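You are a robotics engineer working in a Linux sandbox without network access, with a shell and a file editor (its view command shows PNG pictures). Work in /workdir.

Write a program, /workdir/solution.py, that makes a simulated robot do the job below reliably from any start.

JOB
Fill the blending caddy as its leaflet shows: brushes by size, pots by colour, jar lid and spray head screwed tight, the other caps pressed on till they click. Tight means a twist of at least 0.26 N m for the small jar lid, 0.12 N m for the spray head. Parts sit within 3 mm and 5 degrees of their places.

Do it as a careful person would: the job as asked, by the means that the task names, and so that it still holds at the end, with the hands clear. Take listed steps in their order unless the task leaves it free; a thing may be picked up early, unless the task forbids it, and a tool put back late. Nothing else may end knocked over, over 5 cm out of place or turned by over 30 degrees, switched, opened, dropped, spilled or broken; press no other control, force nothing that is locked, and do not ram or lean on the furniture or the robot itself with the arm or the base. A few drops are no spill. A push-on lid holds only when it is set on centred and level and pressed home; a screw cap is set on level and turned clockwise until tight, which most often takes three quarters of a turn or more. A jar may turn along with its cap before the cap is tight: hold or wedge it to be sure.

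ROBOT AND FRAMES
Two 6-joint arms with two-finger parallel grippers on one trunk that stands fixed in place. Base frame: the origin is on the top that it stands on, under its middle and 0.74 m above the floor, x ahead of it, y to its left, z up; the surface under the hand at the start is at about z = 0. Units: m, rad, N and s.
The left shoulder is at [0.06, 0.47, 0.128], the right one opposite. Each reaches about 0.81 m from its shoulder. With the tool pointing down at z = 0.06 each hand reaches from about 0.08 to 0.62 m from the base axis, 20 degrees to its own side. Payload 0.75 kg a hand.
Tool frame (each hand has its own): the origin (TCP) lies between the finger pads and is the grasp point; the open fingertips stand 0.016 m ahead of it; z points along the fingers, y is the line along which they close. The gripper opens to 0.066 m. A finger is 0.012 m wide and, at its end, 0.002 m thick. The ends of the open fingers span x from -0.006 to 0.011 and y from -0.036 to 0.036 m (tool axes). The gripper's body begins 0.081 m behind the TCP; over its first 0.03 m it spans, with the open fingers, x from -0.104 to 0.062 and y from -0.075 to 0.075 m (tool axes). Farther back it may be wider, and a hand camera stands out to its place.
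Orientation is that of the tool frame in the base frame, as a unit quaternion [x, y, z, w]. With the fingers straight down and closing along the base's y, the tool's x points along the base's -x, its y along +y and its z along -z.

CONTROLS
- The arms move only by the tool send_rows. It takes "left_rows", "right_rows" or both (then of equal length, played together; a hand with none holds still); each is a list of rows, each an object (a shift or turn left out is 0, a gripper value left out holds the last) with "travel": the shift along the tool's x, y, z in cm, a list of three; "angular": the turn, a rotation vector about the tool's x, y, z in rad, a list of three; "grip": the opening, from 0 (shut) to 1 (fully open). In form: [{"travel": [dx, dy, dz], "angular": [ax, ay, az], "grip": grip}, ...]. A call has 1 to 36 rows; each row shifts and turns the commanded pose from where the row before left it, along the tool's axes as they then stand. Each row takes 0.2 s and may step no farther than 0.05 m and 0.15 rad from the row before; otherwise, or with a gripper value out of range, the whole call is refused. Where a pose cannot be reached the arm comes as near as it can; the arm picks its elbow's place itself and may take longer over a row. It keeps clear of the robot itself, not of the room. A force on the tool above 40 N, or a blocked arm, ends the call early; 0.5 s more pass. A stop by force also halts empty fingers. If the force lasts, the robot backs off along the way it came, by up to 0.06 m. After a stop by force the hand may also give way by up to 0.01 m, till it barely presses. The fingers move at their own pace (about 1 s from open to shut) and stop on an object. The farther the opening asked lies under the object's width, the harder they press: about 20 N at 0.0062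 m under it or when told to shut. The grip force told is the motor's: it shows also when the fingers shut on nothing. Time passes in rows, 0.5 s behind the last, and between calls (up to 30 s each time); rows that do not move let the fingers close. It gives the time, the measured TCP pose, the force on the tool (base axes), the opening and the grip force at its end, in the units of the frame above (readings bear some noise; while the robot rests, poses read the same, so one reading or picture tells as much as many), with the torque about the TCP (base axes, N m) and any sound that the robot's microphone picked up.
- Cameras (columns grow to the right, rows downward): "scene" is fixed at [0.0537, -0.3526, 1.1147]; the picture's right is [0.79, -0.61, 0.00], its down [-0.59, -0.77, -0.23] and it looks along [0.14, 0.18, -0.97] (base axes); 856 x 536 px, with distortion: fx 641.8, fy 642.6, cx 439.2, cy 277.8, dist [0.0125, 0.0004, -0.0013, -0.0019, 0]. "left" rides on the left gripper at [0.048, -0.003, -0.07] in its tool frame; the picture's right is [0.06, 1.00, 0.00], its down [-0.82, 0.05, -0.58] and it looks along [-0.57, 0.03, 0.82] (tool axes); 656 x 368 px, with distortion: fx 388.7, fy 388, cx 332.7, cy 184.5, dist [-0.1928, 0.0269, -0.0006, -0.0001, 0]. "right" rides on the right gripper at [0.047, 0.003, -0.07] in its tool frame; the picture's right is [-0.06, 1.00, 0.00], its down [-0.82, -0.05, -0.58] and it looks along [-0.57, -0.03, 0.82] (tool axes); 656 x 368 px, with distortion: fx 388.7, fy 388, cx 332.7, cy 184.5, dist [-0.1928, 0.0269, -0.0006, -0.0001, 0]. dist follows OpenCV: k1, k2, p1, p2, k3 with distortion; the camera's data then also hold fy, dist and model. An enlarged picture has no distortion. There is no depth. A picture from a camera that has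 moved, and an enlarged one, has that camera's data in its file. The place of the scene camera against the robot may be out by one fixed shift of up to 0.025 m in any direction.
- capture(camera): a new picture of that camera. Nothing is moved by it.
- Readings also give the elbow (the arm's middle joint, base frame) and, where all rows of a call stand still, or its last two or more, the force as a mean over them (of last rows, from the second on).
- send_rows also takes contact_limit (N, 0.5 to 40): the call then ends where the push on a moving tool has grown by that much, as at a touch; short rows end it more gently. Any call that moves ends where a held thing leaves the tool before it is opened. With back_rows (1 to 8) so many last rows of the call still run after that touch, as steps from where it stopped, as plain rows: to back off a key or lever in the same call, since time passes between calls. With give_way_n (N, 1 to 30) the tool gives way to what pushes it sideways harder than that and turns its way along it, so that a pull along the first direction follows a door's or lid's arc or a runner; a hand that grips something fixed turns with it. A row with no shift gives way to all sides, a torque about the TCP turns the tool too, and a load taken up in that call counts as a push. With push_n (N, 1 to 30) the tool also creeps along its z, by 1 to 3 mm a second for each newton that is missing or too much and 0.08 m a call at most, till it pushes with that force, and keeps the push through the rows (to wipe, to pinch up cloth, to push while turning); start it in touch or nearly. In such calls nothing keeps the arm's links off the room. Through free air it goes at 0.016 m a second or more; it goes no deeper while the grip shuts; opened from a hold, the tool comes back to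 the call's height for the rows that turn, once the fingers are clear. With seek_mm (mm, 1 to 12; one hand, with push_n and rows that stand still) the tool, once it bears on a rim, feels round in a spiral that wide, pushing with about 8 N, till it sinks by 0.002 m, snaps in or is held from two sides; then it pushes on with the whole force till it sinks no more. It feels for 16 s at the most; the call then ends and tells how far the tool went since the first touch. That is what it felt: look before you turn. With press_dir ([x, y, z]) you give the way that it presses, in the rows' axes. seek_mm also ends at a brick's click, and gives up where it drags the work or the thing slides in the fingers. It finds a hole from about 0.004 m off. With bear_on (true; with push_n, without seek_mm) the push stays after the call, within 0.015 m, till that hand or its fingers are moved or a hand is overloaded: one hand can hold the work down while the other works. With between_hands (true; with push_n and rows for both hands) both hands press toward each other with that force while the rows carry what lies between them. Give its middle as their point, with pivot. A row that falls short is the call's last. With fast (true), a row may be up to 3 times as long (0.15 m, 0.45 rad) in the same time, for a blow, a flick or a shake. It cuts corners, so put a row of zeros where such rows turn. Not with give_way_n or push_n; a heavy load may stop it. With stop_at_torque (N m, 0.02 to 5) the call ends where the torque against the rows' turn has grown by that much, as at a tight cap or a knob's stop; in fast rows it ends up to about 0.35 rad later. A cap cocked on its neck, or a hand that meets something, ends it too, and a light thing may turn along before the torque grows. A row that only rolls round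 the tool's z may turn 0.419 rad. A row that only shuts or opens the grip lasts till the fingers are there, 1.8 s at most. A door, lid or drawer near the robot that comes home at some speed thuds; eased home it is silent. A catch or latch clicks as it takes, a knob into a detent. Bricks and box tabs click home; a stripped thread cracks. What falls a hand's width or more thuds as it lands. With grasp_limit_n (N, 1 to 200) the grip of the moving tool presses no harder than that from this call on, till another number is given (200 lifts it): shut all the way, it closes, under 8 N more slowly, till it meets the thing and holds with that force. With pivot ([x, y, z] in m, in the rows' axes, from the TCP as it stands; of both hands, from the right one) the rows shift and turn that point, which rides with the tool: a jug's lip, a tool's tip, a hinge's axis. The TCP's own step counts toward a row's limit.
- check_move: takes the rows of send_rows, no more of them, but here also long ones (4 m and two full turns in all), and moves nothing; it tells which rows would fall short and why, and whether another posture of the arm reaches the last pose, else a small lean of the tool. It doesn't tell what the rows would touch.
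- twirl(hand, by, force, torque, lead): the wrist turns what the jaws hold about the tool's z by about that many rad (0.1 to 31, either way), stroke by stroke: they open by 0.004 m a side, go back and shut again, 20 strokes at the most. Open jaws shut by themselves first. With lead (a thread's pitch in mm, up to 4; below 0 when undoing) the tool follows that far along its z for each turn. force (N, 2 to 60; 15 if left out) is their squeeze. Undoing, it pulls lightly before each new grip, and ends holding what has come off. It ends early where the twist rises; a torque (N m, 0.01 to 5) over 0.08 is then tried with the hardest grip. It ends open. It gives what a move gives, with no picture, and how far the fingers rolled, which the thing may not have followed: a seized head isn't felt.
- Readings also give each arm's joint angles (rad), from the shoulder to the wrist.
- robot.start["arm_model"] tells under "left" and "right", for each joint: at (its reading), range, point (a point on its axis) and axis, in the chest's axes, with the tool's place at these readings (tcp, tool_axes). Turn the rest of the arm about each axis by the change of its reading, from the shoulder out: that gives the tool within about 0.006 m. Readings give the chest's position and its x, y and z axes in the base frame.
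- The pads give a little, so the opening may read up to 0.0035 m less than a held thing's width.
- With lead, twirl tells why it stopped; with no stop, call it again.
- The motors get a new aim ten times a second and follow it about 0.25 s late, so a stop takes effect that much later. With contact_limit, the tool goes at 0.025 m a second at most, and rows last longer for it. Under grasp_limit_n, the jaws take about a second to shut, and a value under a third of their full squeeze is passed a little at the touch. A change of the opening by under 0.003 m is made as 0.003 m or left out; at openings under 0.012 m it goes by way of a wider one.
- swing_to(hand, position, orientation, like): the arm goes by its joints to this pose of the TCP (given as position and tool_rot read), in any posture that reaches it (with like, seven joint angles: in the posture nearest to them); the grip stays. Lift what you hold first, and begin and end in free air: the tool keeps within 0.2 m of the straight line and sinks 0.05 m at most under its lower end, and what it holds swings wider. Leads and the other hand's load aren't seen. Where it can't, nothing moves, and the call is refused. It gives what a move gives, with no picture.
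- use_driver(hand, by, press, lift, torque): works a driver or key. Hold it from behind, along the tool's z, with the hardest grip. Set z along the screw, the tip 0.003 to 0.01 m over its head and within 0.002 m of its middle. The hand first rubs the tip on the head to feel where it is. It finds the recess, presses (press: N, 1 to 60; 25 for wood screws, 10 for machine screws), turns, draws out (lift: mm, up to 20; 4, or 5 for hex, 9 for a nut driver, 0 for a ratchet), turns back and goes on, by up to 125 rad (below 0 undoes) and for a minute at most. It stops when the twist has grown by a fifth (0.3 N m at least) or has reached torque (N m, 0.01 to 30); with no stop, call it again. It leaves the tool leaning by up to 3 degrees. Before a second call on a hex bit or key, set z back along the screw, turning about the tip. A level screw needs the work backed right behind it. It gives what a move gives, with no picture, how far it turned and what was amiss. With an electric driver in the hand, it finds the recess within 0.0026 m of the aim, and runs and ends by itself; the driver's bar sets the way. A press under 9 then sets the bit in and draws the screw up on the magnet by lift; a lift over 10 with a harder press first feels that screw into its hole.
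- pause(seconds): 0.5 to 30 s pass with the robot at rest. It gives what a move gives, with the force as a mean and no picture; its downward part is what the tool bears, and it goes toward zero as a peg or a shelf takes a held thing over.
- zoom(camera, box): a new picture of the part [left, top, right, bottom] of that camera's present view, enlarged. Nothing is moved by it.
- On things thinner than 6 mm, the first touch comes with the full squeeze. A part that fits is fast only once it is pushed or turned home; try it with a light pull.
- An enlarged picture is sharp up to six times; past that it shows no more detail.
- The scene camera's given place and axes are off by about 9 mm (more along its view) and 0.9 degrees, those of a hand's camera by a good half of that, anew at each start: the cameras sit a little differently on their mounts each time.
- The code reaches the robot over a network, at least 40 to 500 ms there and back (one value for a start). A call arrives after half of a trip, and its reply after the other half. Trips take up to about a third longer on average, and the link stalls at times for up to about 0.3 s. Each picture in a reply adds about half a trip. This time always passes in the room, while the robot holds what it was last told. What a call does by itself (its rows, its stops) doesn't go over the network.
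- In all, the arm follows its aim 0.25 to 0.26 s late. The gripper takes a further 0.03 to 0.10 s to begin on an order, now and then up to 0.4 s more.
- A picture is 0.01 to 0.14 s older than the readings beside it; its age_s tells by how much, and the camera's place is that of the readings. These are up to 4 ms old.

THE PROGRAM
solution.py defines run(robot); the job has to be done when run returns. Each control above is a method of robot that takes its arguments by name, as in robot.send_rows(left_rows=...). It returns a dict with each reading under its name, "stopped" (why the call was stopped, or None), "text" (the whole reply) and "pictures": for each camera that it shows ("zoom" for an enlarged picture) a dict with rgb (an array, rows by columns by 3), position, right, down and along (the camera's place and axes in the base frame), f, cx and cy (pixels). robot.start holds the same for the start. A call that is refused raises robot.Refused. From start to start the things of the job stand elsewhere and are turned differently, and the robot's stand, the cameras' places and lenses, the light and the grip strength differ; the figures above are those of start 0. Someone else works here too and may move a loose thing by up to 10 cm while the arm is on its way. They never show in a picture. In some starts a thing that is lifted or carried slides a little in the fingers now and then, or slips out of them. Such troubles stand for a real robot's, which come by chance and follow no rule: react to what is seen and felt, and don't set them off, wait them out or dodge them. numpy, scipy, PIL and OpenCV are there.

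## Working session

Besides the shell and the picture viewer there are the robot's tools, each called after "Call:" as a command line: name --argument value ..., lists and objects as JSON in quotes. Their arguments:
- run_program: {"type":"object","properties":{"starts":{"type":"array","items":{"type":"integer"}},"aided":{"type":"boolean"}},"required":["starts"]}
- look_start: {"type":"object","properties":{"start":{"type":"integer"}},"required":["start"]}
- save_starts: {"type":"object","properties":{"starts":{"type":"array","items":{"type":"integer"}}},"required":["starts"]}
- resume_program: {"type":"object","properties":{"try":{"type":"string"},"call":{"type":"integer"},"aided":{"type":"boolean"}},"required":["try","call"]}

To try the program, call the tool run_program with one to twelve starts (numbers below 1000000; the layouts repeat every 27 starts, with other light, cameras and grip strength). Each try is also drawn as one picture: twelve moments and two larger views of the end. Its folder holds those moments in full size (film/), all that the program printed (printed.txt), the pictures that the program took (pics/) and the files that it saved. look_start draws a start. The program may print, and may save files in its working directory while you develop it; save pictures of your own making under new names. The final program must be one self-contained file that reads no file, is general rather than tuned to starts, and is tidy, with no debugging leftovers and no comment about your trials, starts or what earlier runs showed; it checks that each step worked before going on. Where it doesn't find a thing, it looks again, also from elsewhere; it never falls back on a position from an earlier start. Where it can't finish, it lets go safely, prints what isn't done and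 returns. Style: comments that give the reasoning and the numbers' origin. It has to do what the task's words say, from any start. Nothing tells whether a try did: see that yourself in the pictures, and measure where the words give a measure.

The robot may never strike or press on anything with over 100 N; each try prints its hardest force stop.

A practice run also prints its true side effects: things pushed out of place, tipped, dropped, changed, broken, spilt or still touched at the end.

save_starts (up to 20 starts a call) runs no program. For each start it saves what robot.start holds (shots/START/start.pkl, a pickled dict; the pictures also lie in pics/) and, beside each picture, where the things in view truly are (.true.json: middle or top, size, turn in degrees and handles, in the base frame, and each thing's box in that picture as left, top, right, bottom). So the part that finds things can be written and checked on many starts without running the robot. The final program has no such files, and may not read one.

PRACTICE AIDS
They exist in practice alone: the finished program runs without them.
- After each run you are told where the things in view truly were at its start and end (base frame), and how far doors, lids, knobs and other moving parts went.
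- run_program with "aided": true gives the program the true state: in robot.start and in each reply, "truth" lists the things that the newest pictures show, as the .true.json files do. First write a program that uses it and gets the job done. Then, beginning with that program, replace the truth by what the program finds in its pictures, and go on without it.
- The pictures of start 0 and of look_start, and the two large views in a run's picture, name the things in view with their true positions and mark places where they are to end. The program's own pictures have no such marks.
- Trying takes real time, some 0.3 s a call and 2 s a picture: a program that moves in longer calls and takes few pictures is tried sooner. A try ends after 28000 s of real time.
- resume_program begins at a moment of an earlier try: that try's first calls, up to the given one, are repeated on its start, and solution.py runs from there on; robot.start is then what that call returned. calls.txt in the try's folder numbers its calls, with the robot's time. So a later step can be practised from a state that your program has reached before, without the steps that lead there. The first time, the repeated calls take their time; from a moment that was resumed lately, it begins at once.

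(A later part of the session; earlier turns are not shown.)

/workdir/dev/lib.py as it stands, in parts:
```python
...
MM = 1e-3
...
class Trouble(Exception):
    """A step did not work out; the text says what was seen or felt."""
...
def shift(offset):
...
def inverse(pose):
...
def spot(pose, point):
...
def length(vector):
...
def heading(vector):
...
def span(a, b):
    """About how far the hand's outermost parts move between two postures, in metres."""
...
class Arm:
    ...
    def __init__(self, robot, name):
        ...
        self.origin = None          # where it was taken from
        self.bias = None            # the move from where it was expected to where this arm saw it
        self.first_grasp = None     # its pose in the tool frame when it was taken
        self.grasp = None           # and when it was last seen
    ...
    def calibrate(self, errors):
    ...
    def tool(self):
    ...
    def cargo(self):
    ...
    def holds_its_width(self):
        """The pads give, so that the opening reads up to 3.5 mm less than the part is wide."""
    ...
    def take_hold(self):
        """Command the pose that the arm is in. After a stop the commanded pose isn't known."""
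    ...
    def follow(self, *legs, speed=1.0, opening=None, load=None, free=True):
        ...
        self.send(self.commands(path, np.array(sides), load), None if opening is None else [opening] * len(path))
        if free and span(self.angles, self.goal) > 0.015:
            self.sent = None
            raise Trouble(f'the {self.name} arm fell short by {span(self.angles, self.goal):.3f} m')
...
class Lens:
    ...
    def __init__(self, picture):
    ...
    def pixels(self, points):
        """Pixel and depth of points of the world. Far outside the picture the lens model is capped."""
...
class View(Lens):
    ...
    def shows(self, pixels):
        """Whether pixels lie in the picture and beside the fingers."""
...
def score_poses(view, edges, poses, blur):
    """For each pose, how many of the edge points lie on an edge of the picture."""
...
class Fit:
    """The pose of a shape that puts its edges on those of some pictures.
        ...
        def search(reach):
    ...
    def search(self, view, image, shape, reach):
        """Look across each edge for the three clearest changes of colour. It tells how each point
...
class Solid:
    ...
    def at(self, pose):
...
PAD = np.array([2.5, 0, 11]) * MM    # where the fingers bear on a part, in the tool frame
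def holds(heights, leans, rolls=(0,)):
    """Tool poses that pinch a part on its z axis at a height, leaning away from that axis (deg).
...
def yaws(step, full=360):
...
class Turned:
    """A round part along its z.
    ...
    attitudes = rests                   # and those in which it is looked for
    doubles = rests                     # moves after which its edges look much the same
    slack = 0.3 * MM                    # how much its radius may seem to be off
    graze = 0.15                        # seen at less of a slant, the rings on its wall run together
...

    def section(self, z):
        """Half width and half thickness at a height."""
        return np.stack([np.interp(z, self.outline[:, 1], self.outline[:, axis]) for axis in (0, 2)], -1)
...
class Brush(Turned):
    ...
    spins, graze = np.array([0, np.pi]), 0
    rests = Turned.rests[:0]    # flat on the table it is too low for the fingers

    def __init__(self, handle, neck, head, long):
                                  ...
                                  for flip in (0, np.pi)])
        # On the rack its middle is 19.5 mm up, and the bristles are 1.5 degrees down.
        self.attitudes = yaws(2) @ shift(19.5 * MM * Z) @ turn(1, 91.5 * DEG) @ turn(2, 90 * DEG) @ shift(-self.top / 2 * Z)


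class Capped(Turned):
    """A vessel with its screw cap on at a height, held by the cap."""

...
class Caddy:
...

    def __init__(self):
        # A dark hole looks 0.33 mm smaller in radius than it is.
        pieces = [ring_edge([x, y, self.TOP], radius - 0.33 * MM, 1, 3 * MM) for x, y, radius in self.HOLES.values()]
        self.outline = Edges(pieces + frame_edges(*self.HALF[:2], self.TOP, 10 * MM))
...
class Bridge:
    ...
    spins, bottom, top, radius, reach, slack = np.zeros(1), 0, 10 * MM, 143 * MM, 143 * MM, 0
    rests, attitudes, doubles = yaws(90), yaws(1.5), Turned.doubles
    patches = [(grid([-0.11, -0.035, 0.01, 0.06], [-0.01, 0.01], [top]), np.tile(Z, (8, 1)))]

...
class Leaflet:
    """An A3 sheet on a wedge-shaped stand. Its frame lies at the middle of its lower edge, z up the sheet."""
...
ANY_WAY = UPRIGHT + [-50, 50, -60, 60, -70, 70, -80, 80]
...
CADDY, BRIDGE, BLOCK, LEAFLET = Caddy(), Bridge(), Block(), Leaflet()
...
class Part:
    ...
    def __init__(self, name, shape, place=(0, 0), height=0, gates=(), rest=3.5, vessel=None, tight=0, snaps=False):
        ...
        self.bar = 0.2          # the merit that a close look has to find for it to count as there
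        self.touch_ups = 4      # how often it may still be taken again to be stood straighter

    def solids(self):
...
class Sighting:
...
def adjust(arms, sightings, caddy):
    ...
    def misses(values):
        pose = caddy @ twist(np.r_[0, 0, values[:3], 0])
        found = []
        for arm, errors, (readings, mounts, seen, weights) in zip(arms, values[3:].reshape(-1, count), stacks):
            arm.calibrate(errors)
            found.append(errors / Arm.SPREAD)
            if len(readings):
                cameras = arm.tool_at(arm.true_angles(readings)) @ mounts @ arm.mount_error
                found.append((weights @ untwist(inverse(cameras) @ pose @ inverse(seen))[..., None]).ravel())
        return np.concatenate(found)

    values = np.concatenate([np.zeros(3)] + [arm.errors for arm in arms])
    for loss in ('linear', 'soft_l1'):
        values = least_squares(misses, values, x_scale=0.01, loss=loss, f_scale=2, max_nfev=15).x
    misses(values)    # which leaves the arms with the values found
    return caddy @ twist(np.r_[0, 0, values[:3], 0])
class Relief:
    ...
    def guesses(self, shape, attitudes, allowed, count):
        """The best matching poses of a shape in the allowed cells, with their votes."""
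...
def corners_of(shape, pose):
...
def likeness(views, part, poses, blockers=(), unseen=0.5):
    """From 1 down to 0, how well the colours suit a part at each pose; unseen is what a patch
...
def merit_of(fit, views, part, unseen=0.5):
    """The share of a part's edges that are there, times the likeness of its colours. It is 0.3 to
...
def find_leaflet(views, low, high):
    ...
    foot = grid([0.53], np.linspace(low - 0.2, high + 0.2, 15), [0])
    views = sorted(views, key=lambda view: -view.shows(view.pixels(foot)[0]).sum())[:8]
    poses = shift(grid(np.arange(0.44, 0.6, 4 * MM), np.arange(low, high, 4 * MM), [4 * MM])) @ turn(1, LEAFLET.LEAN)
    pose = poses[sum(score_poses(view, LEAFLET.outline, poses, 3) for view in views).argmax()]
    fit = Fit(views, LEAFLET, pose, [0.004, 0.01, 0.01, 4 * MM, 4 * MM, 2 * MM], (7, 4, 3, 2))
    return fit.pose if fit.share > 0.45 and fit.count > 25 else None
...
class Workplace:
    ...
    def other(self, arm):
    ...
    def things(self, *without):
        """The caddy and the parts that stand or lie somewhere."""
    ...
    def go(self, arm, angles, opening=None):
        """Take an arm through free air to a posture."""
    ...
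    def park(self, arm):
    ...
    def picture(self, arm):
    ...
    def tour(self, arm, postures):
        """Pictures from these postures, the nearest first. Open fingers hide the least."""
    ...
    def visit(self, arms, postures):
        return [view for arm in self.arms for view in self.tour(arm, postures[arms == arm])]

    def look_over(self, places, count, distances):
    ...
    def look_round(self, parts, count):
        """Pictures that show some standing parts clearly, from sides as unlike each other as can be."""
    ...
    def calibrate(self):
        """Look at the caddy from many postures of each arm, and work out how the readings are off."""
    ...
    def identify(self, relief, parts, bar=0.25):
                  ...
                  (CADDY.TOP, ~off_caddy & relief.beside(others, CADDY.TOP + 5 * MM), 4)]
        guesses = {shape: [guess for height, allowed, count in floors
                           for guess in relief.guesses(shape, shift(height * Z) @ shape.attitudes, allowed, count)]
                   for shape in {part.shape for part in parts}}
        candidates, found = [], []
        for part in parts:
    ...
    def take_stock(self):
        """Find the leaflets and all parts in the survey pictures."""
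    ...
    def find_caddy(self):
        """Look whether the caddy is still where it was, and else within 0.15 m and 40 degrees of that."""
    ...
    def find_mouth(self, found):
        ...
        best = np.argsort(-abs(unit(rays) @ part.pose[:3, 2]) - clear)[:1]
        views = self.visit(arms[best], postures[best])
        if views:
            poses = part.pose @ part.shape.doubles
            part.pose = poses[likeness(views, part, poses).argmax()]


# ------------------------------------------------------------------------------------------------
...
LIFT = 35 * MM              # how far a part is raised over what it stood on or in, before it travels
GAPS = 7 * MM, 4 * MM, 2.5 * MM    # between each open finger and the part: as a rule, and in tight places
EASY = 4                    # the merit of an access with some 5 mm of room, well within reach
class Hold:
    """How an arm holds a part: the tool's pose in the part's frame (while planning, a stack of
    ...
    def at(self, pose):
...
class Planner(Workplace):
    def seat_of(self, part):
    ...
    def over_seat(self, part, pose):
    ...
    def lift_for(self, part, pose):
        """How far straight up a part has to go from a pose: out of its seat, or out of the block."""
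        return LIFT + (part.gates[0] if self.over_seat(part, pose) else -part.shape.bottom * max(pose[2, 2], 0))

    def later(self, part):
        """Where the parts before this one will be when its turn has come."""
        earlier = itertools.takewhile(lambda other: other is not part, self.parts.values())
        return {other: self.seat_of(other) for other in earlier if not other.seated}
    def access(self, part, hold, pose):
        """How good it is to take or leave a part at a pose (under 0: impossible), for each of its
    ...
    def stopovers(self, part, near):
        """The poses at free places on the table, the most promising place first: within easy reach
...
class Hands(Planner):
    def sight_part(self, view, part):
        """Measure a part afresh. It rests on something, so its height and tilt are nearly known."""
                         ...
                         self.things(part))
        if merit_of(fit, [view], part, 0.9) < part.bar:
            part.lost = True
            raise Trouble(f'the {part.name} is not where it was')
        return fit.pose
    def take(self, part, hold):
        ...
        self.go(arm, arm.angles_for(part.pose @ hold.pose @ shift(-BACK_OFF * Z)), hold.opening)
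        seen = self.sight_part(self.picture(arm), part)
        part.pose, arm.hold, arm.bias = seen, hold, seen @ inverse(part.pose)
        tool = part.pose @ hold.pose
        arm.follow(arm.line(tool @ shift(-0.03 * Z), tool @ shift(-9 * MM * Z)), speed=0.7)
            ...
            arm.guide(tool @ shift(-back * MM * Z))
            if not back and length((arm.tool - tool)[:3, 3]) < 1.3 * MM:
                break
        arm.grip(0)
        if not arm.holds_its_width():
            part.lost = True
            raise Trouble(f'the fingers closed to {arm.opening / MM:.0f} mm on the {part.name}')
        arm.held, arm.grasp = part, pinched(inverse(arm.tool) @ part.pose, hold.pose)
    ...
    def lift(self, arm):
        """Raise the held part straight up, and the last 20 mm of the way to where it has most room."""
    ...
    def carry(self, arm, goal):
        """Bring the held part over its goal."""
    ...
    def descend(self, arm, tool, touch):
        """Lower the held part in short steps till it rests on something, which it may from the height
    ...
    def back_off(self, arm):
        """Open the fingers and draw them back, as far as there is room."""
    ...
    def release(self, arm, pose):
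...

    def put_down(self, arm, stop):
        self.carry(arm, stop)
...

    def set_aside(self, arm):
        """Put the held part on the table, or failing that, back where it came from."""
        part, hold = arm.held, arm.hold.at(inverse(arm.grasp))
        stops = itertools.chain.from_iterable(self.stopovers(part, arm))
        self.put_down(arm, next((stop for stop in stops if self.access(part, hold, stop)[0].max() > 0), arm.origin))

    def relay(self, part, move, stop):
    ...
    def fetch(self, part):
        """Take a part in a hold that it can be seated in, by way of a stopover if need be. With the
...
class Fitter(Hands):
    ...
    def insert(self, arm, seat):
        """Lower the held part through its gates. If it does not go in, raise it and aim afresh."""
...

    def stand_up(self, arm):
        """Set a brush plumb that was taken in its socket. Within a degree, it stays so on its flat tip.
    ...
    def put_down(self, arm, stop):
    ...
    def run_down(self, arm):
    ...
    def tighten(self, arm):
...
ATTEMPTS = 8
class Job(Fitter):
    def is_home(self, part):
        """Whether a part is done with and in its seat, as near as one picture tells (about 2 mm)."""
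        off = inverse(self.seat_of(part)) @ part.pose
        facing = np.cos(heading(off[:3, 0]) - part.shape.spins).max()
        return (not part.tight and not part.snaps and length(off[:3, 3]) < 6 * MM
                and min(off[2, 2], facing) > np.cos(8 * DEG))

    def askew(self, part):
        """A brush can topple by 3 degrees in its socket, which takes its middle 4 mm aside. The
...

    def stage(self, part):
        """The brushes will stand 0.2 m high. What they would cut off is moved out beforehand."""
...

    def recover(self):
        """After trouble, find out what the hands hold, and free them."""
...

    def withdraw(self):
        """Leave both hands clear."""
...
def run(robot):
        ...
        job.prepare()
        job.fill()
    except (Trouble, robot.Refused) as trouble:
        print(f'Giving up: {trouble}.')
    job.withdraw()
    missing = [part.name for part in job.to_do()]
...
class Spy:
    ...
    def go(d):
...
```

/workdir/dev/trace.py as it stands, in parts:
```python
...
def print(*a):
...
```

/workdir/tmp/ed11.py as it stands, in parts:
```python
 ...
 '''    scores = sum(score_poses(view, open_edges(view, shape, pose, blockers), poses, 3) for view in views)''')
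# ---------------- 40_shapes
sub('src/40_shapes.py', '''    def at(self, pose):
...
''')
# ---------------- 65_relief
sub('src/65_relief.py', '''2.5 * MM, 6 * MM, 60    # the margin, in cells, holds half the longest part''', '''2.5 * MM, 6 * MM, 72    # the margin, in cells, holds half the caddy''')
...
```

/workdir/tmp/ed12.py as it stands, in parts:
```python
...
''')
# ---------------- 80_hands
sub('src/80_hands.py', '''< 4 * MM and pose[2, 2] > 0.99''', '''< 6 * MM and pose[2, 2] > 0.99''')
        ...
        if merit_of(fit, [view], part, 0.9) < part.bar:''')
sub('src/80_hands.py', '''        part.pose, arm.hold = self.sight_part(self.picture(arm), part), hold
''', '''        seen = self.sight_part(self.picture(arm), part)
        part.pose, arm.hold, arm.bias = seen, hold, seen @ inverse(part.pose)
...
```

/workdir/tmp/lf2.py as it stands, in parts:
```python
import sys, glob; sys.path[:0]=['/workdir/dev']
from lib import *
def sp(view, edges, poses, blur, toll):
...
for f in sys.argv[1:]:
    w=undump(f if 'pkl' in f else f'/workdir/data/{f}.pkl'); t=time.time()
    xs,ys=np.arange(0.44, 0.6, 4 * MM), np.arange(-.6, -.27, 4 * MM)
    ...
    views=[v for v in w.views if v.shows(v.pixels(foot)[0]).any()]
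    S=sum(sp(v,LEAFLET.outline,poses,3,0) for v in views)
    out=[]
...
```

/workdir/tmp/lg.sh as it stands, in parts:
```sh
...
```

```bash
cd /workdir/tmp && cat ortho.py | head -20; sed -i "s#^from lib import \*#from ortho import *#; s#w=undump(f if 'pkl' in f else f'/workdir/data/{f}.pkl');#w=undump(f) if 'pkl' in f else load(int(f))[0];#" lf2.py; export OMP_NUM_THREADS=1; (python3 lf2.py 0 1 2 3 4 5 6 7 8 9 10 11 12 > a.txt &  python3 lf2.py 13 14 15 16 17 18 19 20 21 22 23 24 25 26 > b.txt; wait); cat a.txt b.txt
```

```text
import sys; sys.path.insert(0,'/workdir/dev')
from lib import *
def load(n):
    d=undump(f'/workdir/data/{n}.pkl'); w=d['w']; w.random=np.random.default_rng(1); renew(w); return w,d['truth']
def stocked(n):
    w,T=load(n); res={}
    for f in ('r1.pkl','r2.pkl'): res.update(pickle.load(open('/workdir/tmp/'+f,'rb')))
    rows,d=res[n]; w.leaflets,w.wall,w.stocked=d['leaflets'],d['wall'],True; w.bare=d['bare']/255.
    for r in rows:
        if r['taken']: (w.block if r['name']=='block' else w.parts[r['name']]).pose=r['pose']
    return w
def ortho(w,low,high,step,h):
    plan=Plan(low,high,step); ims=[]; 
    for v in w.views:
        im,seen=plan.redraw(v,h); rays=v.eye-np.dstack([plan.cells,np.full(plan.shape,h)])
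        ims.append((im,seen*(rays[...,2]/length(rays))**8/length(rays)**2))
    wt=np.array([i[1] for i in ims]); best=wt.argmax(0); im=np.take_along_axis(np.array([i[0] for i in ims]),best[None,...,None],0)[0]
    return (np.clip(im/215,0,1)**.8*255).astype(np.uint8)[::-1,::-1]
if __name__=='__main__':
    import mont; out=[]
0 27 -0.26 -0.400 615/498 | -0.400 406/261 | -0.400 301/152 | -0.400 196/58 3.0s
1 29 -0.26 -0.396 556/433 | -0.396 368/245 | -0.396 274/151 | -0.396 180/57 3.4s
2 29 -0.26 -0.356 502/418 | -0.356 316/224 | -0.356 223/126 | -0.356 130/29 3.3s
3 23 -0.26 -0.348 563/490 | -0.348 370/289 | -0.348 273/188 | -0.348 177/88 2.3s
4 30 -0.26 -0.424 520/413 | -0.424 326/214 | -0.424 229/114 | -0.424 132/15 3.0s
5 25 -0.26 -0.328 503/428 | -0.328 283/204 | -0.328 173/96 | -0.328 64/-13 2.4s
6 30 -0.26 -0.448 569/470 | -0.452 375/282 | -0.452 278/182 | -0.452 181/82 3.5s
7 27 -0.26 -0.408 572/431 | -0.408 352/207 | -0.408 242/96 | -0.408 131/-10 3.2s
8 31 -0.26 -0.516 601/509 | -0.512 382/291 | -0.512 275/185 | -0.512 167/80 3.6s
9 22 -0.26 -0.428 450/395 | -0.428 287/209 | -0.428 205/125 | -0.428 123/46 2.3s
10 30 -0.26 -0.488 480/464 | -0.488 272/252 | -0.488 168/147 | -0.488 64/46 3.5s
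11 31 -0.26 -0.412 644/504 | -0.412 414/270 | -0.412 299/153 | -0.412 184/35 3.7s
12 21 -0.26 -0.304 568/466 | -0.304 366/261 | -0.304 265/159 | -0.304 164/57 2.3s
13 29 -0.26 -0.412 589/503 | -0.412 361/276 | -0.412 247/162 | -0.412 132/48 3.2s
14 27 -0.26 -0.384 548/481 | -0.384 326/253 | -0.384 215/141 | -0.384 103/29 3.2s
15 30 -0.26 -0.424 486/415 | -0.424 311/236 | -0.424 223/146 | -0.424 135/56 3.4s
16 24 -0.26 -0.376 485/352 | -0.376 300/170 | -0.376 207/81 | -0.376 115/-8 2.4s
17 26 -0.26 -0.364 664/539 | -0.364 436/305 | -0.364 321/188 | -0.364 207/75 2.6s
18 28 -0.26 -0.476 540/500 | -0.476 328/280 | -0.476 222/171 | -0.476 118/69 2.7s
19 26 -0.26 -0.416 561/532 | -0.416 344/305 | -0.416 235/191 | -0.416 127/77 2.8s
20 29 -0.26 -0.448 588/508 | -0.448 380/273 | -0.448 276/166 | -0.448 172/59 3.1s
21 27 -0.26 -0.404 560/469 | -0.404 351/249 | -0.404 247/142 | -0.404 143/34 3.0s
22 26 -0.26 -0.448 573/455 | -0.448 371/247 | -0.448 270/145 | -0.448 168/51 2.7s
23 30 -0.26 -0.508 575/539 | -0.552 321/308 | -0.552 212/198 | -0.552 103/90 3.4s
24 27 -0.26 -0.384 613/519 | -0.384 388/293 | -0.384 276/180 | -0.384 164/67 3.1s
25 27 -0.26 -0.348 494/410 | -0.348 311/221 | -0.348 219/127 | -0.348 128/33 3.1s
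26 24 -0.26 -0.452 489/420 | -0.452 323/248 | -0.452 240/162 | -0.452 157/77 2.2s
```

```bash
cd /workdir/tmp && sed -i 's/sp(v,LEAFLET.outline,poses,3,0)/sp(v,LEAFLET.outline.only(LEAFLET.outline.group<2),poses,2,0)/' lf2.py; export OMP_NUM_THREADS=1; (python3 lf2.py 10 18 19 23 8 > a.txt &  python3 lf2.py s23.pkl 26 5 12 14 > b.txt; wait); cat a.txt b.txt
```

```text
10 30 -0.26 -0.488 423/364 | -0.488 236/178 | -0.488 143/85 | -0.488 50/-8 2.3s
18 28 -0.26 -0.476 474/434 | -0.476 287/242 | -0.476 194/146 | -0.476 101/51 2.3s
19 26 -0.26 -0.416 488/426 | -0.416 297/231 | -0.416 201/135 | -0.416 106/41 2.0s
23 30 -0.26 -0.544 461/425 | -0.544 274/232 | -0.544 180/136 | -0.544 86/40 2.0s
8 31 -0.26 -0.512 561/480 | -0.512 366/282 | -0.512 268/183 | -0.512 170/84 2.2s
s23.pkl 31 -0.26 -0.548 474/432 | -0.548 290/245 | -0.548 198/151 | -0.548 106/57 2.4s
26 24 -0.26 -0.448 446/386 | -0.448 289/226 | -0.448 211/147 | -0.448 133/67 1.8s
5 25 -0.26 -0.332 413/334 | -0.332 221/142 | -0.332 125/47 | -0.332 29/-35 1.9s
12 21 -0.26 -0.304 488/416 | -0.304 316/241 | -0.304 230/154 | -0.304 144/67 1.4s
14 27 -0.26 -0.388 448/401 | -0.388 252/207 | -0.388 155/117 | -0.388 57/27 1.9s
```

```bash
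cd /workdir && bash tmp/lg.sh 052_start22 280 470 | cut -c1-420; bash tmp/lg.sh 052_start14 1240 1330 | cut -c1-420; ls runs/052_start22/c03[0-4]*
```

```text
 |fit caddy 471/509 (-0.2 -0.4 -0.2) (-0.0) |seated black brush 331/540 m0.28 off (0.8 0.6 -0.6) (0.1 -0.7 0.5) mid (-0.4 0.3) true (-0.9 -1.1) tilt 0 yaw 1
c284 take red brush right lean -75 head 160 w 15.6 gap 7.0 at (207.1 -466.4 23.7) |sight 91/102 m0.71 moved (0.8 -0.3 -0.4) |held w 15.1 off (0.2 0.0 -0.4) ease 1.0 |['heard: thud']
c294 !!! Trouble: the right arm was stopped: stopped in row 5 (right hand): the held thing left the tool; the commanded pose is now the measured one. |fit caddy 1704/1782 (0.1 0.4 -0.1) (0.0) |search red brush |found {'red brush': '(66.7 1.2 0.6)'}
c325 take red brush right lean -55 head 160 w 15.6 gap 7.0 at (222.0 -444.2 23.0) |sight 96/104 m0.71 moved (0.1 -0.1 0.6) |held w 15.1 off (-0.2 0.0 -1.4) ease 1.0 |ih 75/89 slip (-0.1 0.1 -0.2) (-0.4 0.2 0.3) w 15.1 |caddy 10/10 (0.0 0.2 0.0) |d 77 -> -3.2 |fit caddy 480/489 (-0.3 -0.4 0.6) (0.0) |seated red brush 247/328 m0.49 off (0.3 -1.1 -1.0) (-1.6 -0.8 -9.0) mid (-1.0 2.1) ASKEW true (-0.8 1.9) tilt 2 yaw -4
c394 take red brush right lean -55 head -40 w 15.6 gap 7.0 at (361.7 -204.2 11.5) |sight 37/43 m0.61 moved (-0.2 0.6 -0.0) |held w 14.9 off (-0.4 -0.0 0.7) ease 1.0 |stand up |d 2 -> -1.2 |fit caddy 514/554 (0.2 0.6 -0.2) (0.1) |seated red brush 319/495 m0.36 off (0.2 -0.3 -0.9) (-1.0 -1.2 4.8) mid (-2.1 1.6) ASKEW true (-1.7 0.9) tilt 1 yaw 5
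c421 take red brush right lean -55 head -50 w 15.6 gap 7.0 at (363.3 -204.1 11.3) |sight 37/43 m0.64 moved (-1.0 0.3 -0.1) |held w 14.9 off (-0.0 -0.0 -0.7) ease 1.0 |stand up |d 2 -> 2.3 |fit caddy 493/510 (-0.2 -0.2 -0.3) (-0.2) |seated red brush 296/429 m0.41 off (0.8 -2.5 -0.5) (-0.9 -0.2 4.8) mid (0.3 -0.8) ASKEW true (0.0 -1.0) tilt 0 yaw 5
c444 take red brush right lean -55 head -50 w 15.6 gap 7.0 at (360.6 -204.8 11.5) |sight 38/43 m0.65 moved (0.6 -0.5 0.1) |held w 14.9 off (-0.3 -0.0 -0.4) ease 1.0 |stand up |d 2 -> -0.8 |fit caddy 575/624 (0.4 -0.3 -0.2) (0.2) |seated red brush 205/379 m0.26 off (0.8 2.9 -1.1) (-0.7 -0.2 162.8) mid (-0.1 2.8) ASKEW true (0.3 2.9) tilt 2 yaw 1
c470 take red brush right lean -55 head 140 w 15.6 gap 7.0 at (365.9 -205.0 10.7)
 |seated teal pot 149/160 m0.54 off (0.1 -0.9 0.3) (-1.3 -0.1 -0.0) mid (0.0 -0.4)
c1240 take white pot right lean 10 head 120 w 38.0 gap 7.0 at (283.6 23.2 0.6) |sight 129/217 m0.52 moved (0.5 0.3 -0.3) |held w 36.7 off (0.5 0.0 -0.6) ease 1.0
c1251 !!! Trouble: the right arm was stopped: stopped in row 7 (right hand): the held thing left the tool; the commanded pose is now the measured one. |fit caddy 574/675 (0.2 -0.3 0.1) (0.0) |search white pot |found {'white pot': '(2.3 51.5 0.9)'}
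c1286 take white pot right lean 10 head 120 w 38.0 gap 7.0 at (265.5 25.5 0.9) |sight 122/209 m0.52 moved (-0.5 0.3 -0.3) |held w 36.7 off (0.7 0.0 0.4) ease 1.0 |ih 89/156 slip (0.1 -1.4 0.0) (-0.2 0.3 0.8) w 36.7 |caddy 54/75 (0.0 0.2 -0.0) |d 15 -> -0.1 |seated white pot 87/165 m0.43 off (-0.5 -1.0 0.1) (-0.8 0.4 -0.0) mid (-0.4 -0.7)
c1315 take purple lid right lean -20 head -60 w 43.0 gap 7.0 at (427.7 43.0 0.3) |sight 67/67 m0.65 moved (-0.4 -0.3 -0.2) |held w 42.3 off (0.2 -0.0 -0.7) ease 0.7 |ih 49/50 slip (-0.2 -0.1 -0.1) (-0.7 0.4 -0.1) w 42.3 |caddy 14/33 (-0.2 -0.3 0.1)
runs/052_start22/c0328_part.jpg
runs/052_start22/c0336_held.jpg
```

```bash
cd /workdir && python3 - <<'EOF'
import re,glob,collections,numpy as np
F=collections.defaultdict(list); S=collections.defaultdict(list)
for d in sorted(glob.glob('runs/052*')):
    final=0
    for l in open(d+'/log.txt'):
        if '== final' in l: final+=1
        if 'to do' in l: break
        m=re.search(r'seated (.*?) (\d+)/(\d+) merit (\S+) off \((.*?)\) \((.*?)\)',l)
        if m: (F if final else S)[m[1]].append((float(m[4]),np.linalg.norm(np.array(m[5].split(),float)),np.linalg.norm(np.array(m[6].split(),float)[:2]),int(m[3])))
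for n in S:
    s=np.array(S[n]); f=np.array(F.get(n,[(0,0,0,0)])); print(f'{n:14} one view: min {s[:,0].min():.2f} med {np.median(s[:,0]):.2f} off {s[:,1].max():.1f} tilt {s[:,2].max():.1f} | final: {np.sort(f[:,0])[:4]} off {f[:,1].max():.1f} tilt {f[:,2].max():.1f} pts {f[:,3].min():.0f}')
EOF
cd tmp; OMP_NUM_THREADS=1 python3 br2.py $(cd ../runs; ls -d 052*) 2>&1 | head -16
```

```text
bridge         one view: min 0.57 med 0.63 off 1.0 tilt 0.6 | final: [0.46 0.55 0.58 0.66] off 1.2 tilt 1.5 pts 704
black brush    one view: min 0.23 med 0.27 off 3.7 tilt 2.1 | final: [0.23 0.29 0.3  0.34] off 4.4 tilt 2.7 pts 399
red brush      one view: min 0.24 med 0.37 off 5.6 tilt 2.8 | final: [0.29 0.36 0.38 0.41] off 6.2 tilt 3.4 pts 410
blue brush     one view: min 0.29 med 0.42 off 6.0 tilt 4.0 | final: [0.34 0.42 0.44 0.44] off 3.3 tilt 2.6 pts 523
green brush    one view: min 0.32 med 0.41 off 4.3 tilt 1.9 | final: [0.33 0.35 0.41 0.42] off 3.9 tilt 4.2 pts 478
white brush    one view: min 0.42 med 0.54 off 3.0 tilt 1.9 | final: [0.45 0.45 0.48 0.5 ] off 3.3 tilt 2.5 pts 292
cup            one view: min 0.53 med 0.68 off 1.4 tilt 0.4 | final: [0.38 0.46 0.48 0.5 ] off 3.4 tilt 2.8 pts 497
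jar            one view: min 0.35 med 0.45 off 2.5 tilt 2.4 | final: [0] off 0.0 tilt 0.0 pts 0
bottle         one view: min 0.60 med 0.66 off 2.0 tilt 1.5 | final: [0] off 0.0 tilt 0.0 pts 0
closed jar     one view: min 0.55 med 0.66 off 2.1 tilt 2.2 | final: [0.43 0.44 0.46 0.46] off 2.3 tilt 1.7 pts 608
closed bottle  one view: min 0.59 med 0.61 off 3.5 tilt 2.0 | final: [0.44 0.47 0.48 0.51] off 1.4 tilt 0.6 pts 414
overcap        one view: min 0.58 med 0.65 off 0.9 tilt 0.6 | final: [0.48 0.54 0.57 0.58] off 2.5 tilt 1.2 pts 228
purple pot     one view: min 0.42 med 0.56 off 3.0 tilt 1.4 | final: [0.45 0.48 0.52 0.59] off 3.4 tilt 1.7 pts 19
blue pot       one view: min 0.50 med 0.57 off 1.8 tilt 1.6 | final: [0.53 0.53 0.53 0.55] off 2.3 tilt 1.4 pts 25
teal pot       one view: min 0.43 med 0.58 off 1.7 tilt 1.4 | final: [0.47 0.54 0.54 0.57] off 1.5 tilt 2.3 pts 24
white pot      one view: min 0.40 med 0.43 off 1.7 tilt 2.5 | final: [0.13 0.29 0.4  0.42] off 3.7 tilt 2.3 pts 21
purple lid     one view: min 0.48 med 0.56 off 1.3 tilt 0.6 | final: [0.57 0.7  0.71 0.74] off 1.4 tilt 0.9 pts 183
blue lid       one view: min 0.48 med 0.71 off 1.0 tilt 0.6 | final: [0.48 0.52 0.53 0.55] off 1.4 tilt 1.3 pts 239
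teal lid       one view: min 0.46 med 0.66 off 1.0 tilt 1.0 | final: [0.7  0.72 0.75 0.78] off 1.1 tilt 0.9 pts 282
white lid      one view: min 0.71 med 0.97 off 1.3 tilt 0.7 | final: [0.73 0.76 0.79 0.8 ] off 1.1 tilt 0.7 pts 306
lean h tip mid true leanfs tilt kind fy left
-75.0 24 [-1.5 -0.8 -0.3 -0.1 -0.2 -0.2 -0.8  0.4  0.1  0.4] 
      sd [1.1 1.3 1.5 1.  0.9 1.2 1.1 0.5 0.7 0.7]
-65.0 9 [-1.5 -0.5 -0.2  0.6 -0.4  0.7 -0.6  0.6 -0.1  0.8] 
      sd [1.  1.3 1.3 1.6 0.5 1.5 0.7 0.6 0.6 0.9]
-55.0 16 [ 3.7 -0.9 -0.7 -0.4 -0.5 -0.2 -1.   0.3  0.1  0.7] 
      sd [18.6  1.3  0.9  1.4  1.1  1.3  1.2  0.6  0.8  0.9]
65.0 4 [-2.7 -3.  -0.  -0.7  0.  -0.1  0.1  1.2  0.   1. ] 
      sd [0.5 0.9 0.7 1.6 0.4 1.3 0.3 0.4 0.3 1.2]
kind 0 11 [-0.8 -0.4 -1.1 -0.  -0.7 -0.7 -1.1  0.2  0.2  0.8]
kind 1 10 [-1.3 -0.9 -0.2 -0.3 -0.4  0.3 -0.8  0.3 -0.1  0.4]
kind 2 11 [-2.3 -1.2  0.2 -0.1  0.1  0.1 -0.5  0.6 -0.1  0.7]
kind 3 10 [ 6.  -1.1 -0.2  0.1 -0.1  0.2 -0.6  0.6  0.   0.5]
kind 4 11 [-1.3 -1.3 -0.7 -0.3 -0.5 -0.1 -0.6  0.5  0.1  0.5]
[[-75.   -2.1   0.3  -0.    1.4   0.2   2.7  -0.8   0.6   0.2   2.    3.    1.    0. ]
 [-65.   -1.5  -1.4  -1.3   1.9  -0.9   2.9  -1.1   1.7   0.2   2.    3.    1.    0. ]
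```

```bash
cd /workdir && cp -r src tmp/src_c11a && cd tmp && cat > ed13.py <<'EOF'
from sub import sub
import os; os.chdir('/workdir')
A,S,R,C,H,J=('src/'+n+'.py' for n in ('20_arm','40_shapes','65_relief','70_cell','80_hands','90_job'))
# arm
sub(A,"        self.bias = None            # the move from where it was expected to where this arm saw it\n","")
sub(A,"        if free and span(self.angles, self.goal) > 0.015:\n","        # Nearly stretched, the arm stops up to 0.02 m short of a posture by friction alone.\n        if free and span(self.angles, self.goal) > 0.03:\n")
# shapes
sub(S,"        self.touch_ups = 4      # how often it may still be taken again to be stood straighter\n","        self.fallen = False     # whether it has been missed since the survey, and may lie on its side\n")
sub(S,'''    def __init__(self):
        corners = np.array([[0, 1, 1], [0, 1, 0], [0, -1, 0], [0, -1, 1]]) * [0, self.WIDTH / 2, self.HEIGHT]
''','''    def __init__(self, side=1):
        # Only its lower edge and the side toward the table's middle are in the pictures.
        corners = np.array([[0, side, 1], [0, side, 0], [0, -side, 0]]) * [0, self.WIDTH / 2, self.HEIGHT]
''')
sub(R,'''    views = sorted(views, key=lambda view: -view.shows(view.pixels(foot)[0]).sum())[:8]
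''','''    sheet, views = Leaflet(-np.sign(low)), [view for view in views if view.shows(view.pixels(foot)[0]).any()]
    if not views:
        return None
''')
sub(R,"sum(score_poses(view, LEAFLET.outline, poses, 3) for view in views)","sum(score_poses(view, sheet.outline, poses, 2) for view in views)")
sub(R,"fit = Fit(views, LEAFLET, pose,","fit = Fit(views, sheet, pose,")
# hands
sub(H,'''        seen = self.sight_part(self.picture(arm), part)
        part.pose, arm.hold, arm.bias = seen, hold, seen @ inverse(part.pose)
''','''        part.pose, arm.hold = self.sight_part(self.picture(arm), part), hold
''')
sub(H,'''            if not back and length((arm.tool - tool)[:3, 3]) < 1.3 * MM:
                break
''','''            miss = length(arm.tool[:3, 3] - spot(tool, -back * MM * Z))
            if miss > 6.5 * MM:    # in free air it stays under 5.5 mm
                raise Trouble(f'the fingers have run into something at the {part.name}')
            if not back and miss < 1.3 * MM:
                break
''')
sub(H,'''        if not arm.holds_its_width():
            part.lost = True
''','''        if not arm.holds_its_width():
''')
sub(H,'''        if merit_of(fit, [view], part, 0.9) < part.bar:
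            part.lost = True
''','''        if merit_of(fit, [view], part, 0.9) < part.bar:
''')
# job
s=open(J).read()
a=s.index("    def stand_up(self, arm):"); b=s.index("    def put_down(self, arm, stop):"); s=s[:a]+s[b:]
a=s.index("    def askew(self, part):"); b=s.index("    def stage(self, part):")
s=s[:a]+'''    def seen_seated(self, views, part, bar):
        """Measure a part that has been left in its seat, and tell whether it is still there."""
        fit = Fit(views, part.shape, part.pose, [0.025, 0.025, 0.02, 2 * MM, 2 * MM, MM], (12, 8, 5, 3, 2),
                  self.things(part), part.pose @ shift(part.shape.top / 3 * Z))
        if len(fit.hits) < 10 * len(views):    # it is all but hidden
            return True
        part.pose = fit.pose
        return merit_of(fit, views, part, 0.9) > bar and self.is_home(part)

    def install(self, part):
        """Bring a part into its seat, make it fast, and look whether it stays there."""
        if not self.is_home(part):
            arm = self.fetch(part)
            # What is taken in its seat isn't pulled out: a cap may be half fast, and a brush only needs turning.
            if not self.over_seat(part, arm.origin):
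                self.lift(arm)
                self.carry(arm, self.seat_of(part))
            self.insert(arm, part.seat)
            if part.vessel:
                self.run_down(arm)
            if part.tight:
                self.tighten(arm)
            self.release(arm, self.seat_of(part))
            if not self.seen_seated([self.picture(arm)], part, part.bar):
                raise Trouble(f'the {part.name} is not seen in its seat')
        part.seated = True

'''+s[b:]
open(J,'w').write(s)
sub(J,'''        """Whether a part is done with and in its seat, as near as one picture tells (about 2 mm)."""
        off = inverse(self.seat_of(part)) @ part.pose
        facing = np.cos(heading(off[:3, 0]) - part.shape.spins).max()
        return (not part.tight and not part.snaps and length(off[:3, 3]) < 6 * MM
''','''        """Whether a part is done with and in its seat. The seats leave no more play than the 3 mm and
        5 degrees allowed, so the limits only have to tell inside from outside, whatever a picture misses."""
        off = inverse(self.seat_of(part)) @ part.pose
        facing = np.cos(heading(off[:3, 0]) - part.shape.spins).max()
        return (not part.tight and not part.snaps and length(off[:3, 3]) < 7 * MM
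''')
EOF
python3 ed13.py; cat sub.py; grep -n "lost" ../src/*.py
```

```text
def sub(path, old, new):
    path='/workdir/'+path; s=open(path).read()
    assert s.count(old)==1, (path, old, s.count(old))
    open(path,'w').write(s.replace(old,new))
../src/40_shapes.py:363:        self.lost = True        # whether it has to be looked for
../src/70_cell.py:228:                    part.pose, part.lost = pose, False
../src/70_cell.py:243:                                                 if isinstance(part.shape, Brush) and not part.lost]))
../src/70_cell.py:249:        """Find the lost parts on a piece of the table. The others there are checked first: they may
../src/70_cell.py:250:        have been moved too, and must not be mistaken for the lost ones."""
../src/70_cell.py:253:            if not part.lost and np.all((part.pose[:2, 3] > low) & (part.pose[:2, 3] < high)):
../src/70_cell.py:255:                part.lost = merit is not None and merit < 0.25
../src/70_cell.py:256:        self.find_mouth(self.identify(Relief(views, low, high), [part for part in loose if part.lost], bar))
../src/70_cell.py:264:        if part.lost:
../src/70_cell.py:266:        if part.lost:
../src/90_job.py:142:                raise Trouble(f'the fingers lost the {cap.name}')
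../src/90_job.py:161:            vessel.pose, vessel.lost, vessel.seated = self.seat_of(vessel), True, False
../src/90_job.py:312:                part.lost, arm.held = True, None
../src/90_job.py:327:            if part.lost:
../src/90_job.py:353:            if part.lost:
../src/90_job.py:361:            part.seated = not (part.lost or not self.is_home(part) or self.askew(part) and part.touch_ups)
```

```bash
cd /workdir/tmp && cat > ed14.py <<'EOF'
from sub import sub
import os; os.chdir('/workdir')
A,S,R,C,H,J=('src/'+n+'.py' for n in ('20_arm','40_shapes','65_relief','70_cell','80_hands','90_job'))
sub(S,"        self.fallen = False     # whether it has been missed since the survey, and may lie on its side\n","")
sub(S,'''    doubles = rests                     # moves after which its edges look much the same
''','''    falls, rescues = [], []             # more attitudes for when it has fallen, and more kinds of holds
    doubles = rests                     # moves after which its edges look much the same
''')
sub(S,'''    def section(self, z):
''','''    def lying(self, height, dip=0):
        """Its pose with the middle at a height (mm) and the upper end dipping by an angle (deg)."""
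        return shift(height * MM * Z) @ turn(1, (90 + dip) * DEG) @ turn(2, 90 * DEG) @ shift(-self.top / 2 * Z)

    def section(self, z):
''')
sub(S,'''    rests = Turned.rests[:0]    # flat on the table it is too low for the fingers
''','''    rests = Turned.rests[:0]    # flat on the table it is hard to get at
''')
sub(S,'''        # On the rack its middle is 19.5 mm up, and the bristles are 1.5 degrees down.
        self.attitudes = yaws(2) @ shift(19.5 * MM * Z) @ turn(1, 91.5 * DEG) @ turn(2, 90 * DEG) @ shift(-self.top / 2 * Z)


class Capped(Turned):
''','''        # On its rack; on the table, half off the rack or across other brushes.
        self.attitudes, *self.falls = (yaws(2) @ self.lying(*how) for how in ((19.5, 1.5), (7.5, 0), (15, 7), (31, 0)))
        self.rescues = [(grips @ shift(-3 * MM * Z), 2 * handle * MM)]    # by the very fingertips


class Vessel(Turned):
    """If it has fallen on its side, it is taken at a slant, so that it can be stood up."""

    def __init__(self, *sizes, **more):
        super().__init__(*sizes, **more)
        poses, width = self.holds[0]
        self.falls = np.split(yaws(6) @ self.lying(self.radius / MM), 2)
        self.rescues = [(holds([spot(poses[0], PAD)[2] / MM], ANY_WAY[9:15]), width)]


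class Capped(Vessel):
''')
for n in ('POT','CUP','JAR','BOTTLE'): sub(S,f"\n{n} = Turned(",f"\n{n} = Vessel(")
sub(S,"    rests, attitudes, doubles = yaws(90), yaws(1.5), Turned.doubles\n","    rests, attitudes, doubles, falls, rescues = yaws(90), yaws(1.5), Turned.doubles, [], []\n")
sub(C,'''        guesses = {shape: [guess for height, allowed, count in floors
                           for guess in relief.guesses(shape, shift(height * Z) @ shape.attitudes, allowed, count)]
''','''        guesses = {shape: [guess for height, allowed, count in floors
                           for attitudes in [shape.attitudes] + (shape.falls if self.stocked else [])
                           for guess in relief.guesses(shape, shift(height * Z) @ attitudes, allowed, count)]
''')
sub(C,'''        return [view for arm in self.arms for view in self.tour(arm, postures[arms == arm])]
''','''        views = [view for arm in self.arms for view in self.tour(arm, postures[arms == arm])]
        if not views:
            raise Trouble('no camera gets a view')
        return views
''')
sub(C,'''        views = self.visit(arms[best], postures[best])
        if views:
            poses = part.pose @ part.shape.doubles
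            part.pose = poses[likeness(views, part, poses).argmax()]
''','''        poses = part.pose @ part.shape.doubles
        with contextlib.suppress(Trouble):
            part.pose = poses[likeness(self.visit(arms[best], postures[best]), part, poses).argmax()]
''')
# hands
sub(H,'''        """How far straight up a part has to go from a pose: out of its seat, or out of the block."""
        return LIFT + (part.gates[0] if self.over_seat(part, pose) else -part.shape.bottom * max(pose[2, 2], 0))
''','''        """How far straight up a part has to go from a pose: out of its seat, or out of the block."""
        off = (pose - self.seat_of(part))[:3, 3]
        if length(off[:2]) < 0.025 and pose[2, 2] > 0.9:
            return LIFT + max(part.gates[0] - off[2], -0.015)
        return LIFT - part.shape.bottom * max(pose[2, 2], 0)
''')
sub(H,'''        found = []
        for arm, (kind, (poses, width)) in itertools.product(self.arms, enumerate(part.shape.holds[:1 if seating else None])):
            for rank, gap in enumerate(GAPS):
                hold = Hold(arm, poses, width, gap, 0.6 * (kind > 0) + 0.4 * rank)
                merit, angles = self.access(part, hold, part.pose)
                usable = merit.max(1) > 0
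                if usable.any():
                    hold.pose = poses[usable]
                    found.append((hold, merit[usable], angles[usable]))
                if merit.max() > EASY:
                    break
        return found
''','''        shape, found = part.shape, []
        # Far out, a part may seem to be up to 3 mm in the table.
        pose = shift(max(-corners_of(shape, part.pose)[:, 2].min(), 0) * Z) @ part.pose
        for kinds in (shape.holds[:1 if seating else None], shape.rescues):
            for arm, (poses, width) in itertools.product(self.arms, kinds):
                for rank, gap in enumerate(GAPS):
                    hold = Hold(arm, poses, width, gap, 0.6 * (poses is not shape.holds[0][0]) + 0.4 * rank)
                    merit, angles = self.access(part, hold, pose)
                    usable = merit.max(1) > 0
                    if usable.any():
                        hold.pose = poses[usable]
                        found.append((hold, merit[usable], angles[usable]))
                    if merit.max() > EASY:
                        break
            if found:
                break
        return found
''')
sub(H,'''    def set_aside(self, arm):
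        """Put the held part on the table, or failing that, back where it came from."""
        part, hold = arm.held, arm.hold.at(inverse(arm.grasp))
        stops = itertools.chain.from_iterable(self.stopovers(part, arm))
        self.put_down(arm, next((stop for stop in stops if self.access(part, hold, stop)[0].max() > 0), arm.origin))
''','''    def set_aside(self, arm, skip):
        """Put the held part on the table, leaving out some places, or else back where it came from."""
        part, hold = arm.held, arm.hold.at(inverse(arm.grasp))
        stops = (stop for stops in self.stopovers(part, arm) for stop in stops if self.access(part, hold, stop)[0].max() > 0)
        self.put_down(arm, next(itertools.islice(stops, skip, None), arm.origin))

    def let_down(self, arm):
        """The last resort: lower the held part where it is till it rests on something, and let go."""
        lowest = min(solid.low[2] for solid in arm.cargo())
        with contextlib.suppress(Trouble):
            self.descend(arm, shift(-lowest * Z) @ arm.tool, lowest + MM)
        self.release(arm, arm.tool @ arm.grasp)
''')
s=open(J).read()
a=s.index("    def recover(self):"); b=s.index("    def withdraw(self):")
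s=s[:a]+'''    def recover(self, skip):
        """After trouble, find out what the hands hold, and free them."""
        for arm in self.arms:
            if arm.hold is not None:
                arm.take_hold()
            if arm.held is not None and not arm.holds_its_width():
                part, pose, arm.held = arm.held, arm.tool @ arm.grasp, None
                part.pose = pose if self.over_seat(part, pose) else shift(arm.tool[:3, 3] * [1, 1, 0]) @ part.shape.attitudes[0]
            if arm.held is None and arm.hold is not None:
                self.back_off(arm)
        for arm in self.arms:
            if arm.held is not None:
                with contextlib.suppress(Trouble):
                    self.lift(arm)
                self.park(self.other(arm))
                self.set_aside(arm, skip)

    def free_hands(self):
        for skip in range(4):
            try:
                return self.recover(skip)
            except (Trouble, self.robot.Refused) as trouble:
                print(f'Trouble: {trouble}.')
        for arm in self.arms:
            if arm.held is not None:
                self.let_down(arm)

    def attempt(self, step, part):
        """Try a step with a part, and tell whether it went without trouble. After trouble, neither
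        the part nor the caddy is taken to be where it was."""
        try:
            if self.jostled:
                self.find_caddy()
            if part.lost:
                self.search(part)
            step(part)
            return True
        except (Trouble, self.robot.Refused) as trouble:
            print(f'Trouble: {trouble}.')
            self.jostled = part.lost = True
            part.bar *= 0.7    # if a poor look raised a false alarm, it must not do so for ever
            self.free_hands()
            return False

    def to_do(self):
        return [part for part in self.parts.values() if not part.seated]

    def prepare(self):
        """Find everything, and clear the way."""
        self.calibrate()
        self.take_stock()
        for part in sorted(self.to_do(), key=lambda part: not part.lost):
            any(self.attempt(self.stage, part) for _ in range(3))

    def fill(self):
        attempts = collections.Counter()
        while self.to_do():
            part = self.to_do()[0]
            if attempts[part] == ATTEMPTS:
                raise Trouble(f'{ATTEMPTS} attempts with the {part.name} have failed')
            attempts[part] += 1
            self.attempt(self.install, part)

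    def look_again(self):
        """Later work may have knocked a part out of its seat."""
        self.find_caddy()
        parts = [part for part in self.parts.values() if part.pose is not None]
        views = self.look_round(parts, 6)
        for part in parts:
            part.seated = self.seen_seated(views, part, 0.1)
            part.lost = not part.seated

'''+s[b:]
open(J,'w').write(s)
sub(J,'''        job.fill()
''','''        job.fill()
        job.look_again()
        job.fill()
''')
EOF
python3 ed14.py; cat ../src/10_head.py | head -40
```

```text
"""Fill the blending caddy as its leaflet shows."""
import collections
import contextlib
import copy
import itertools

import cv2
import numpy as np
from scipy.linalg import block_diag
from scipy.optimize import least_squares
from scipy.spatial import cKDTree
from scipy.spatial.transform import Rotation

MM = 1e-3
DEG = np.pi / 180
X, Y, Z = np.eye(3)


class Trouble(Exception):
    """A step did not work out; the text says what was seen or felt."""


# ------------------------------------------------------------------------------------------------
# Poses are 4 x 4 matrices. Nearly everything takes stacks of them, so that many are tried at once.
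# ------------------------------------------------------------------------------------------------

def shift(offset):
    offset = np.asarray(offset, float)
    pose = np.broadcast_to(np.eye(4), offset.shape[:-1] + (4, 4)).copy()
    pose[..., :3, 3] = offset
    return pose


def turn(axis, angle):
    """Turn about the x, y or z axis (axis = 0, 1, 2)."""
    angle = np.asarray(angle, float)
    pose = shift(np.zeros(angle.shape + (3,)))
    a, b = (axis + 1) % 3, (axis + 2) % 3
    pose[..., a, a] = pose[..., b, b] = np.cos(angle)
    pose[..., b, a] = np.sin(angle)
```

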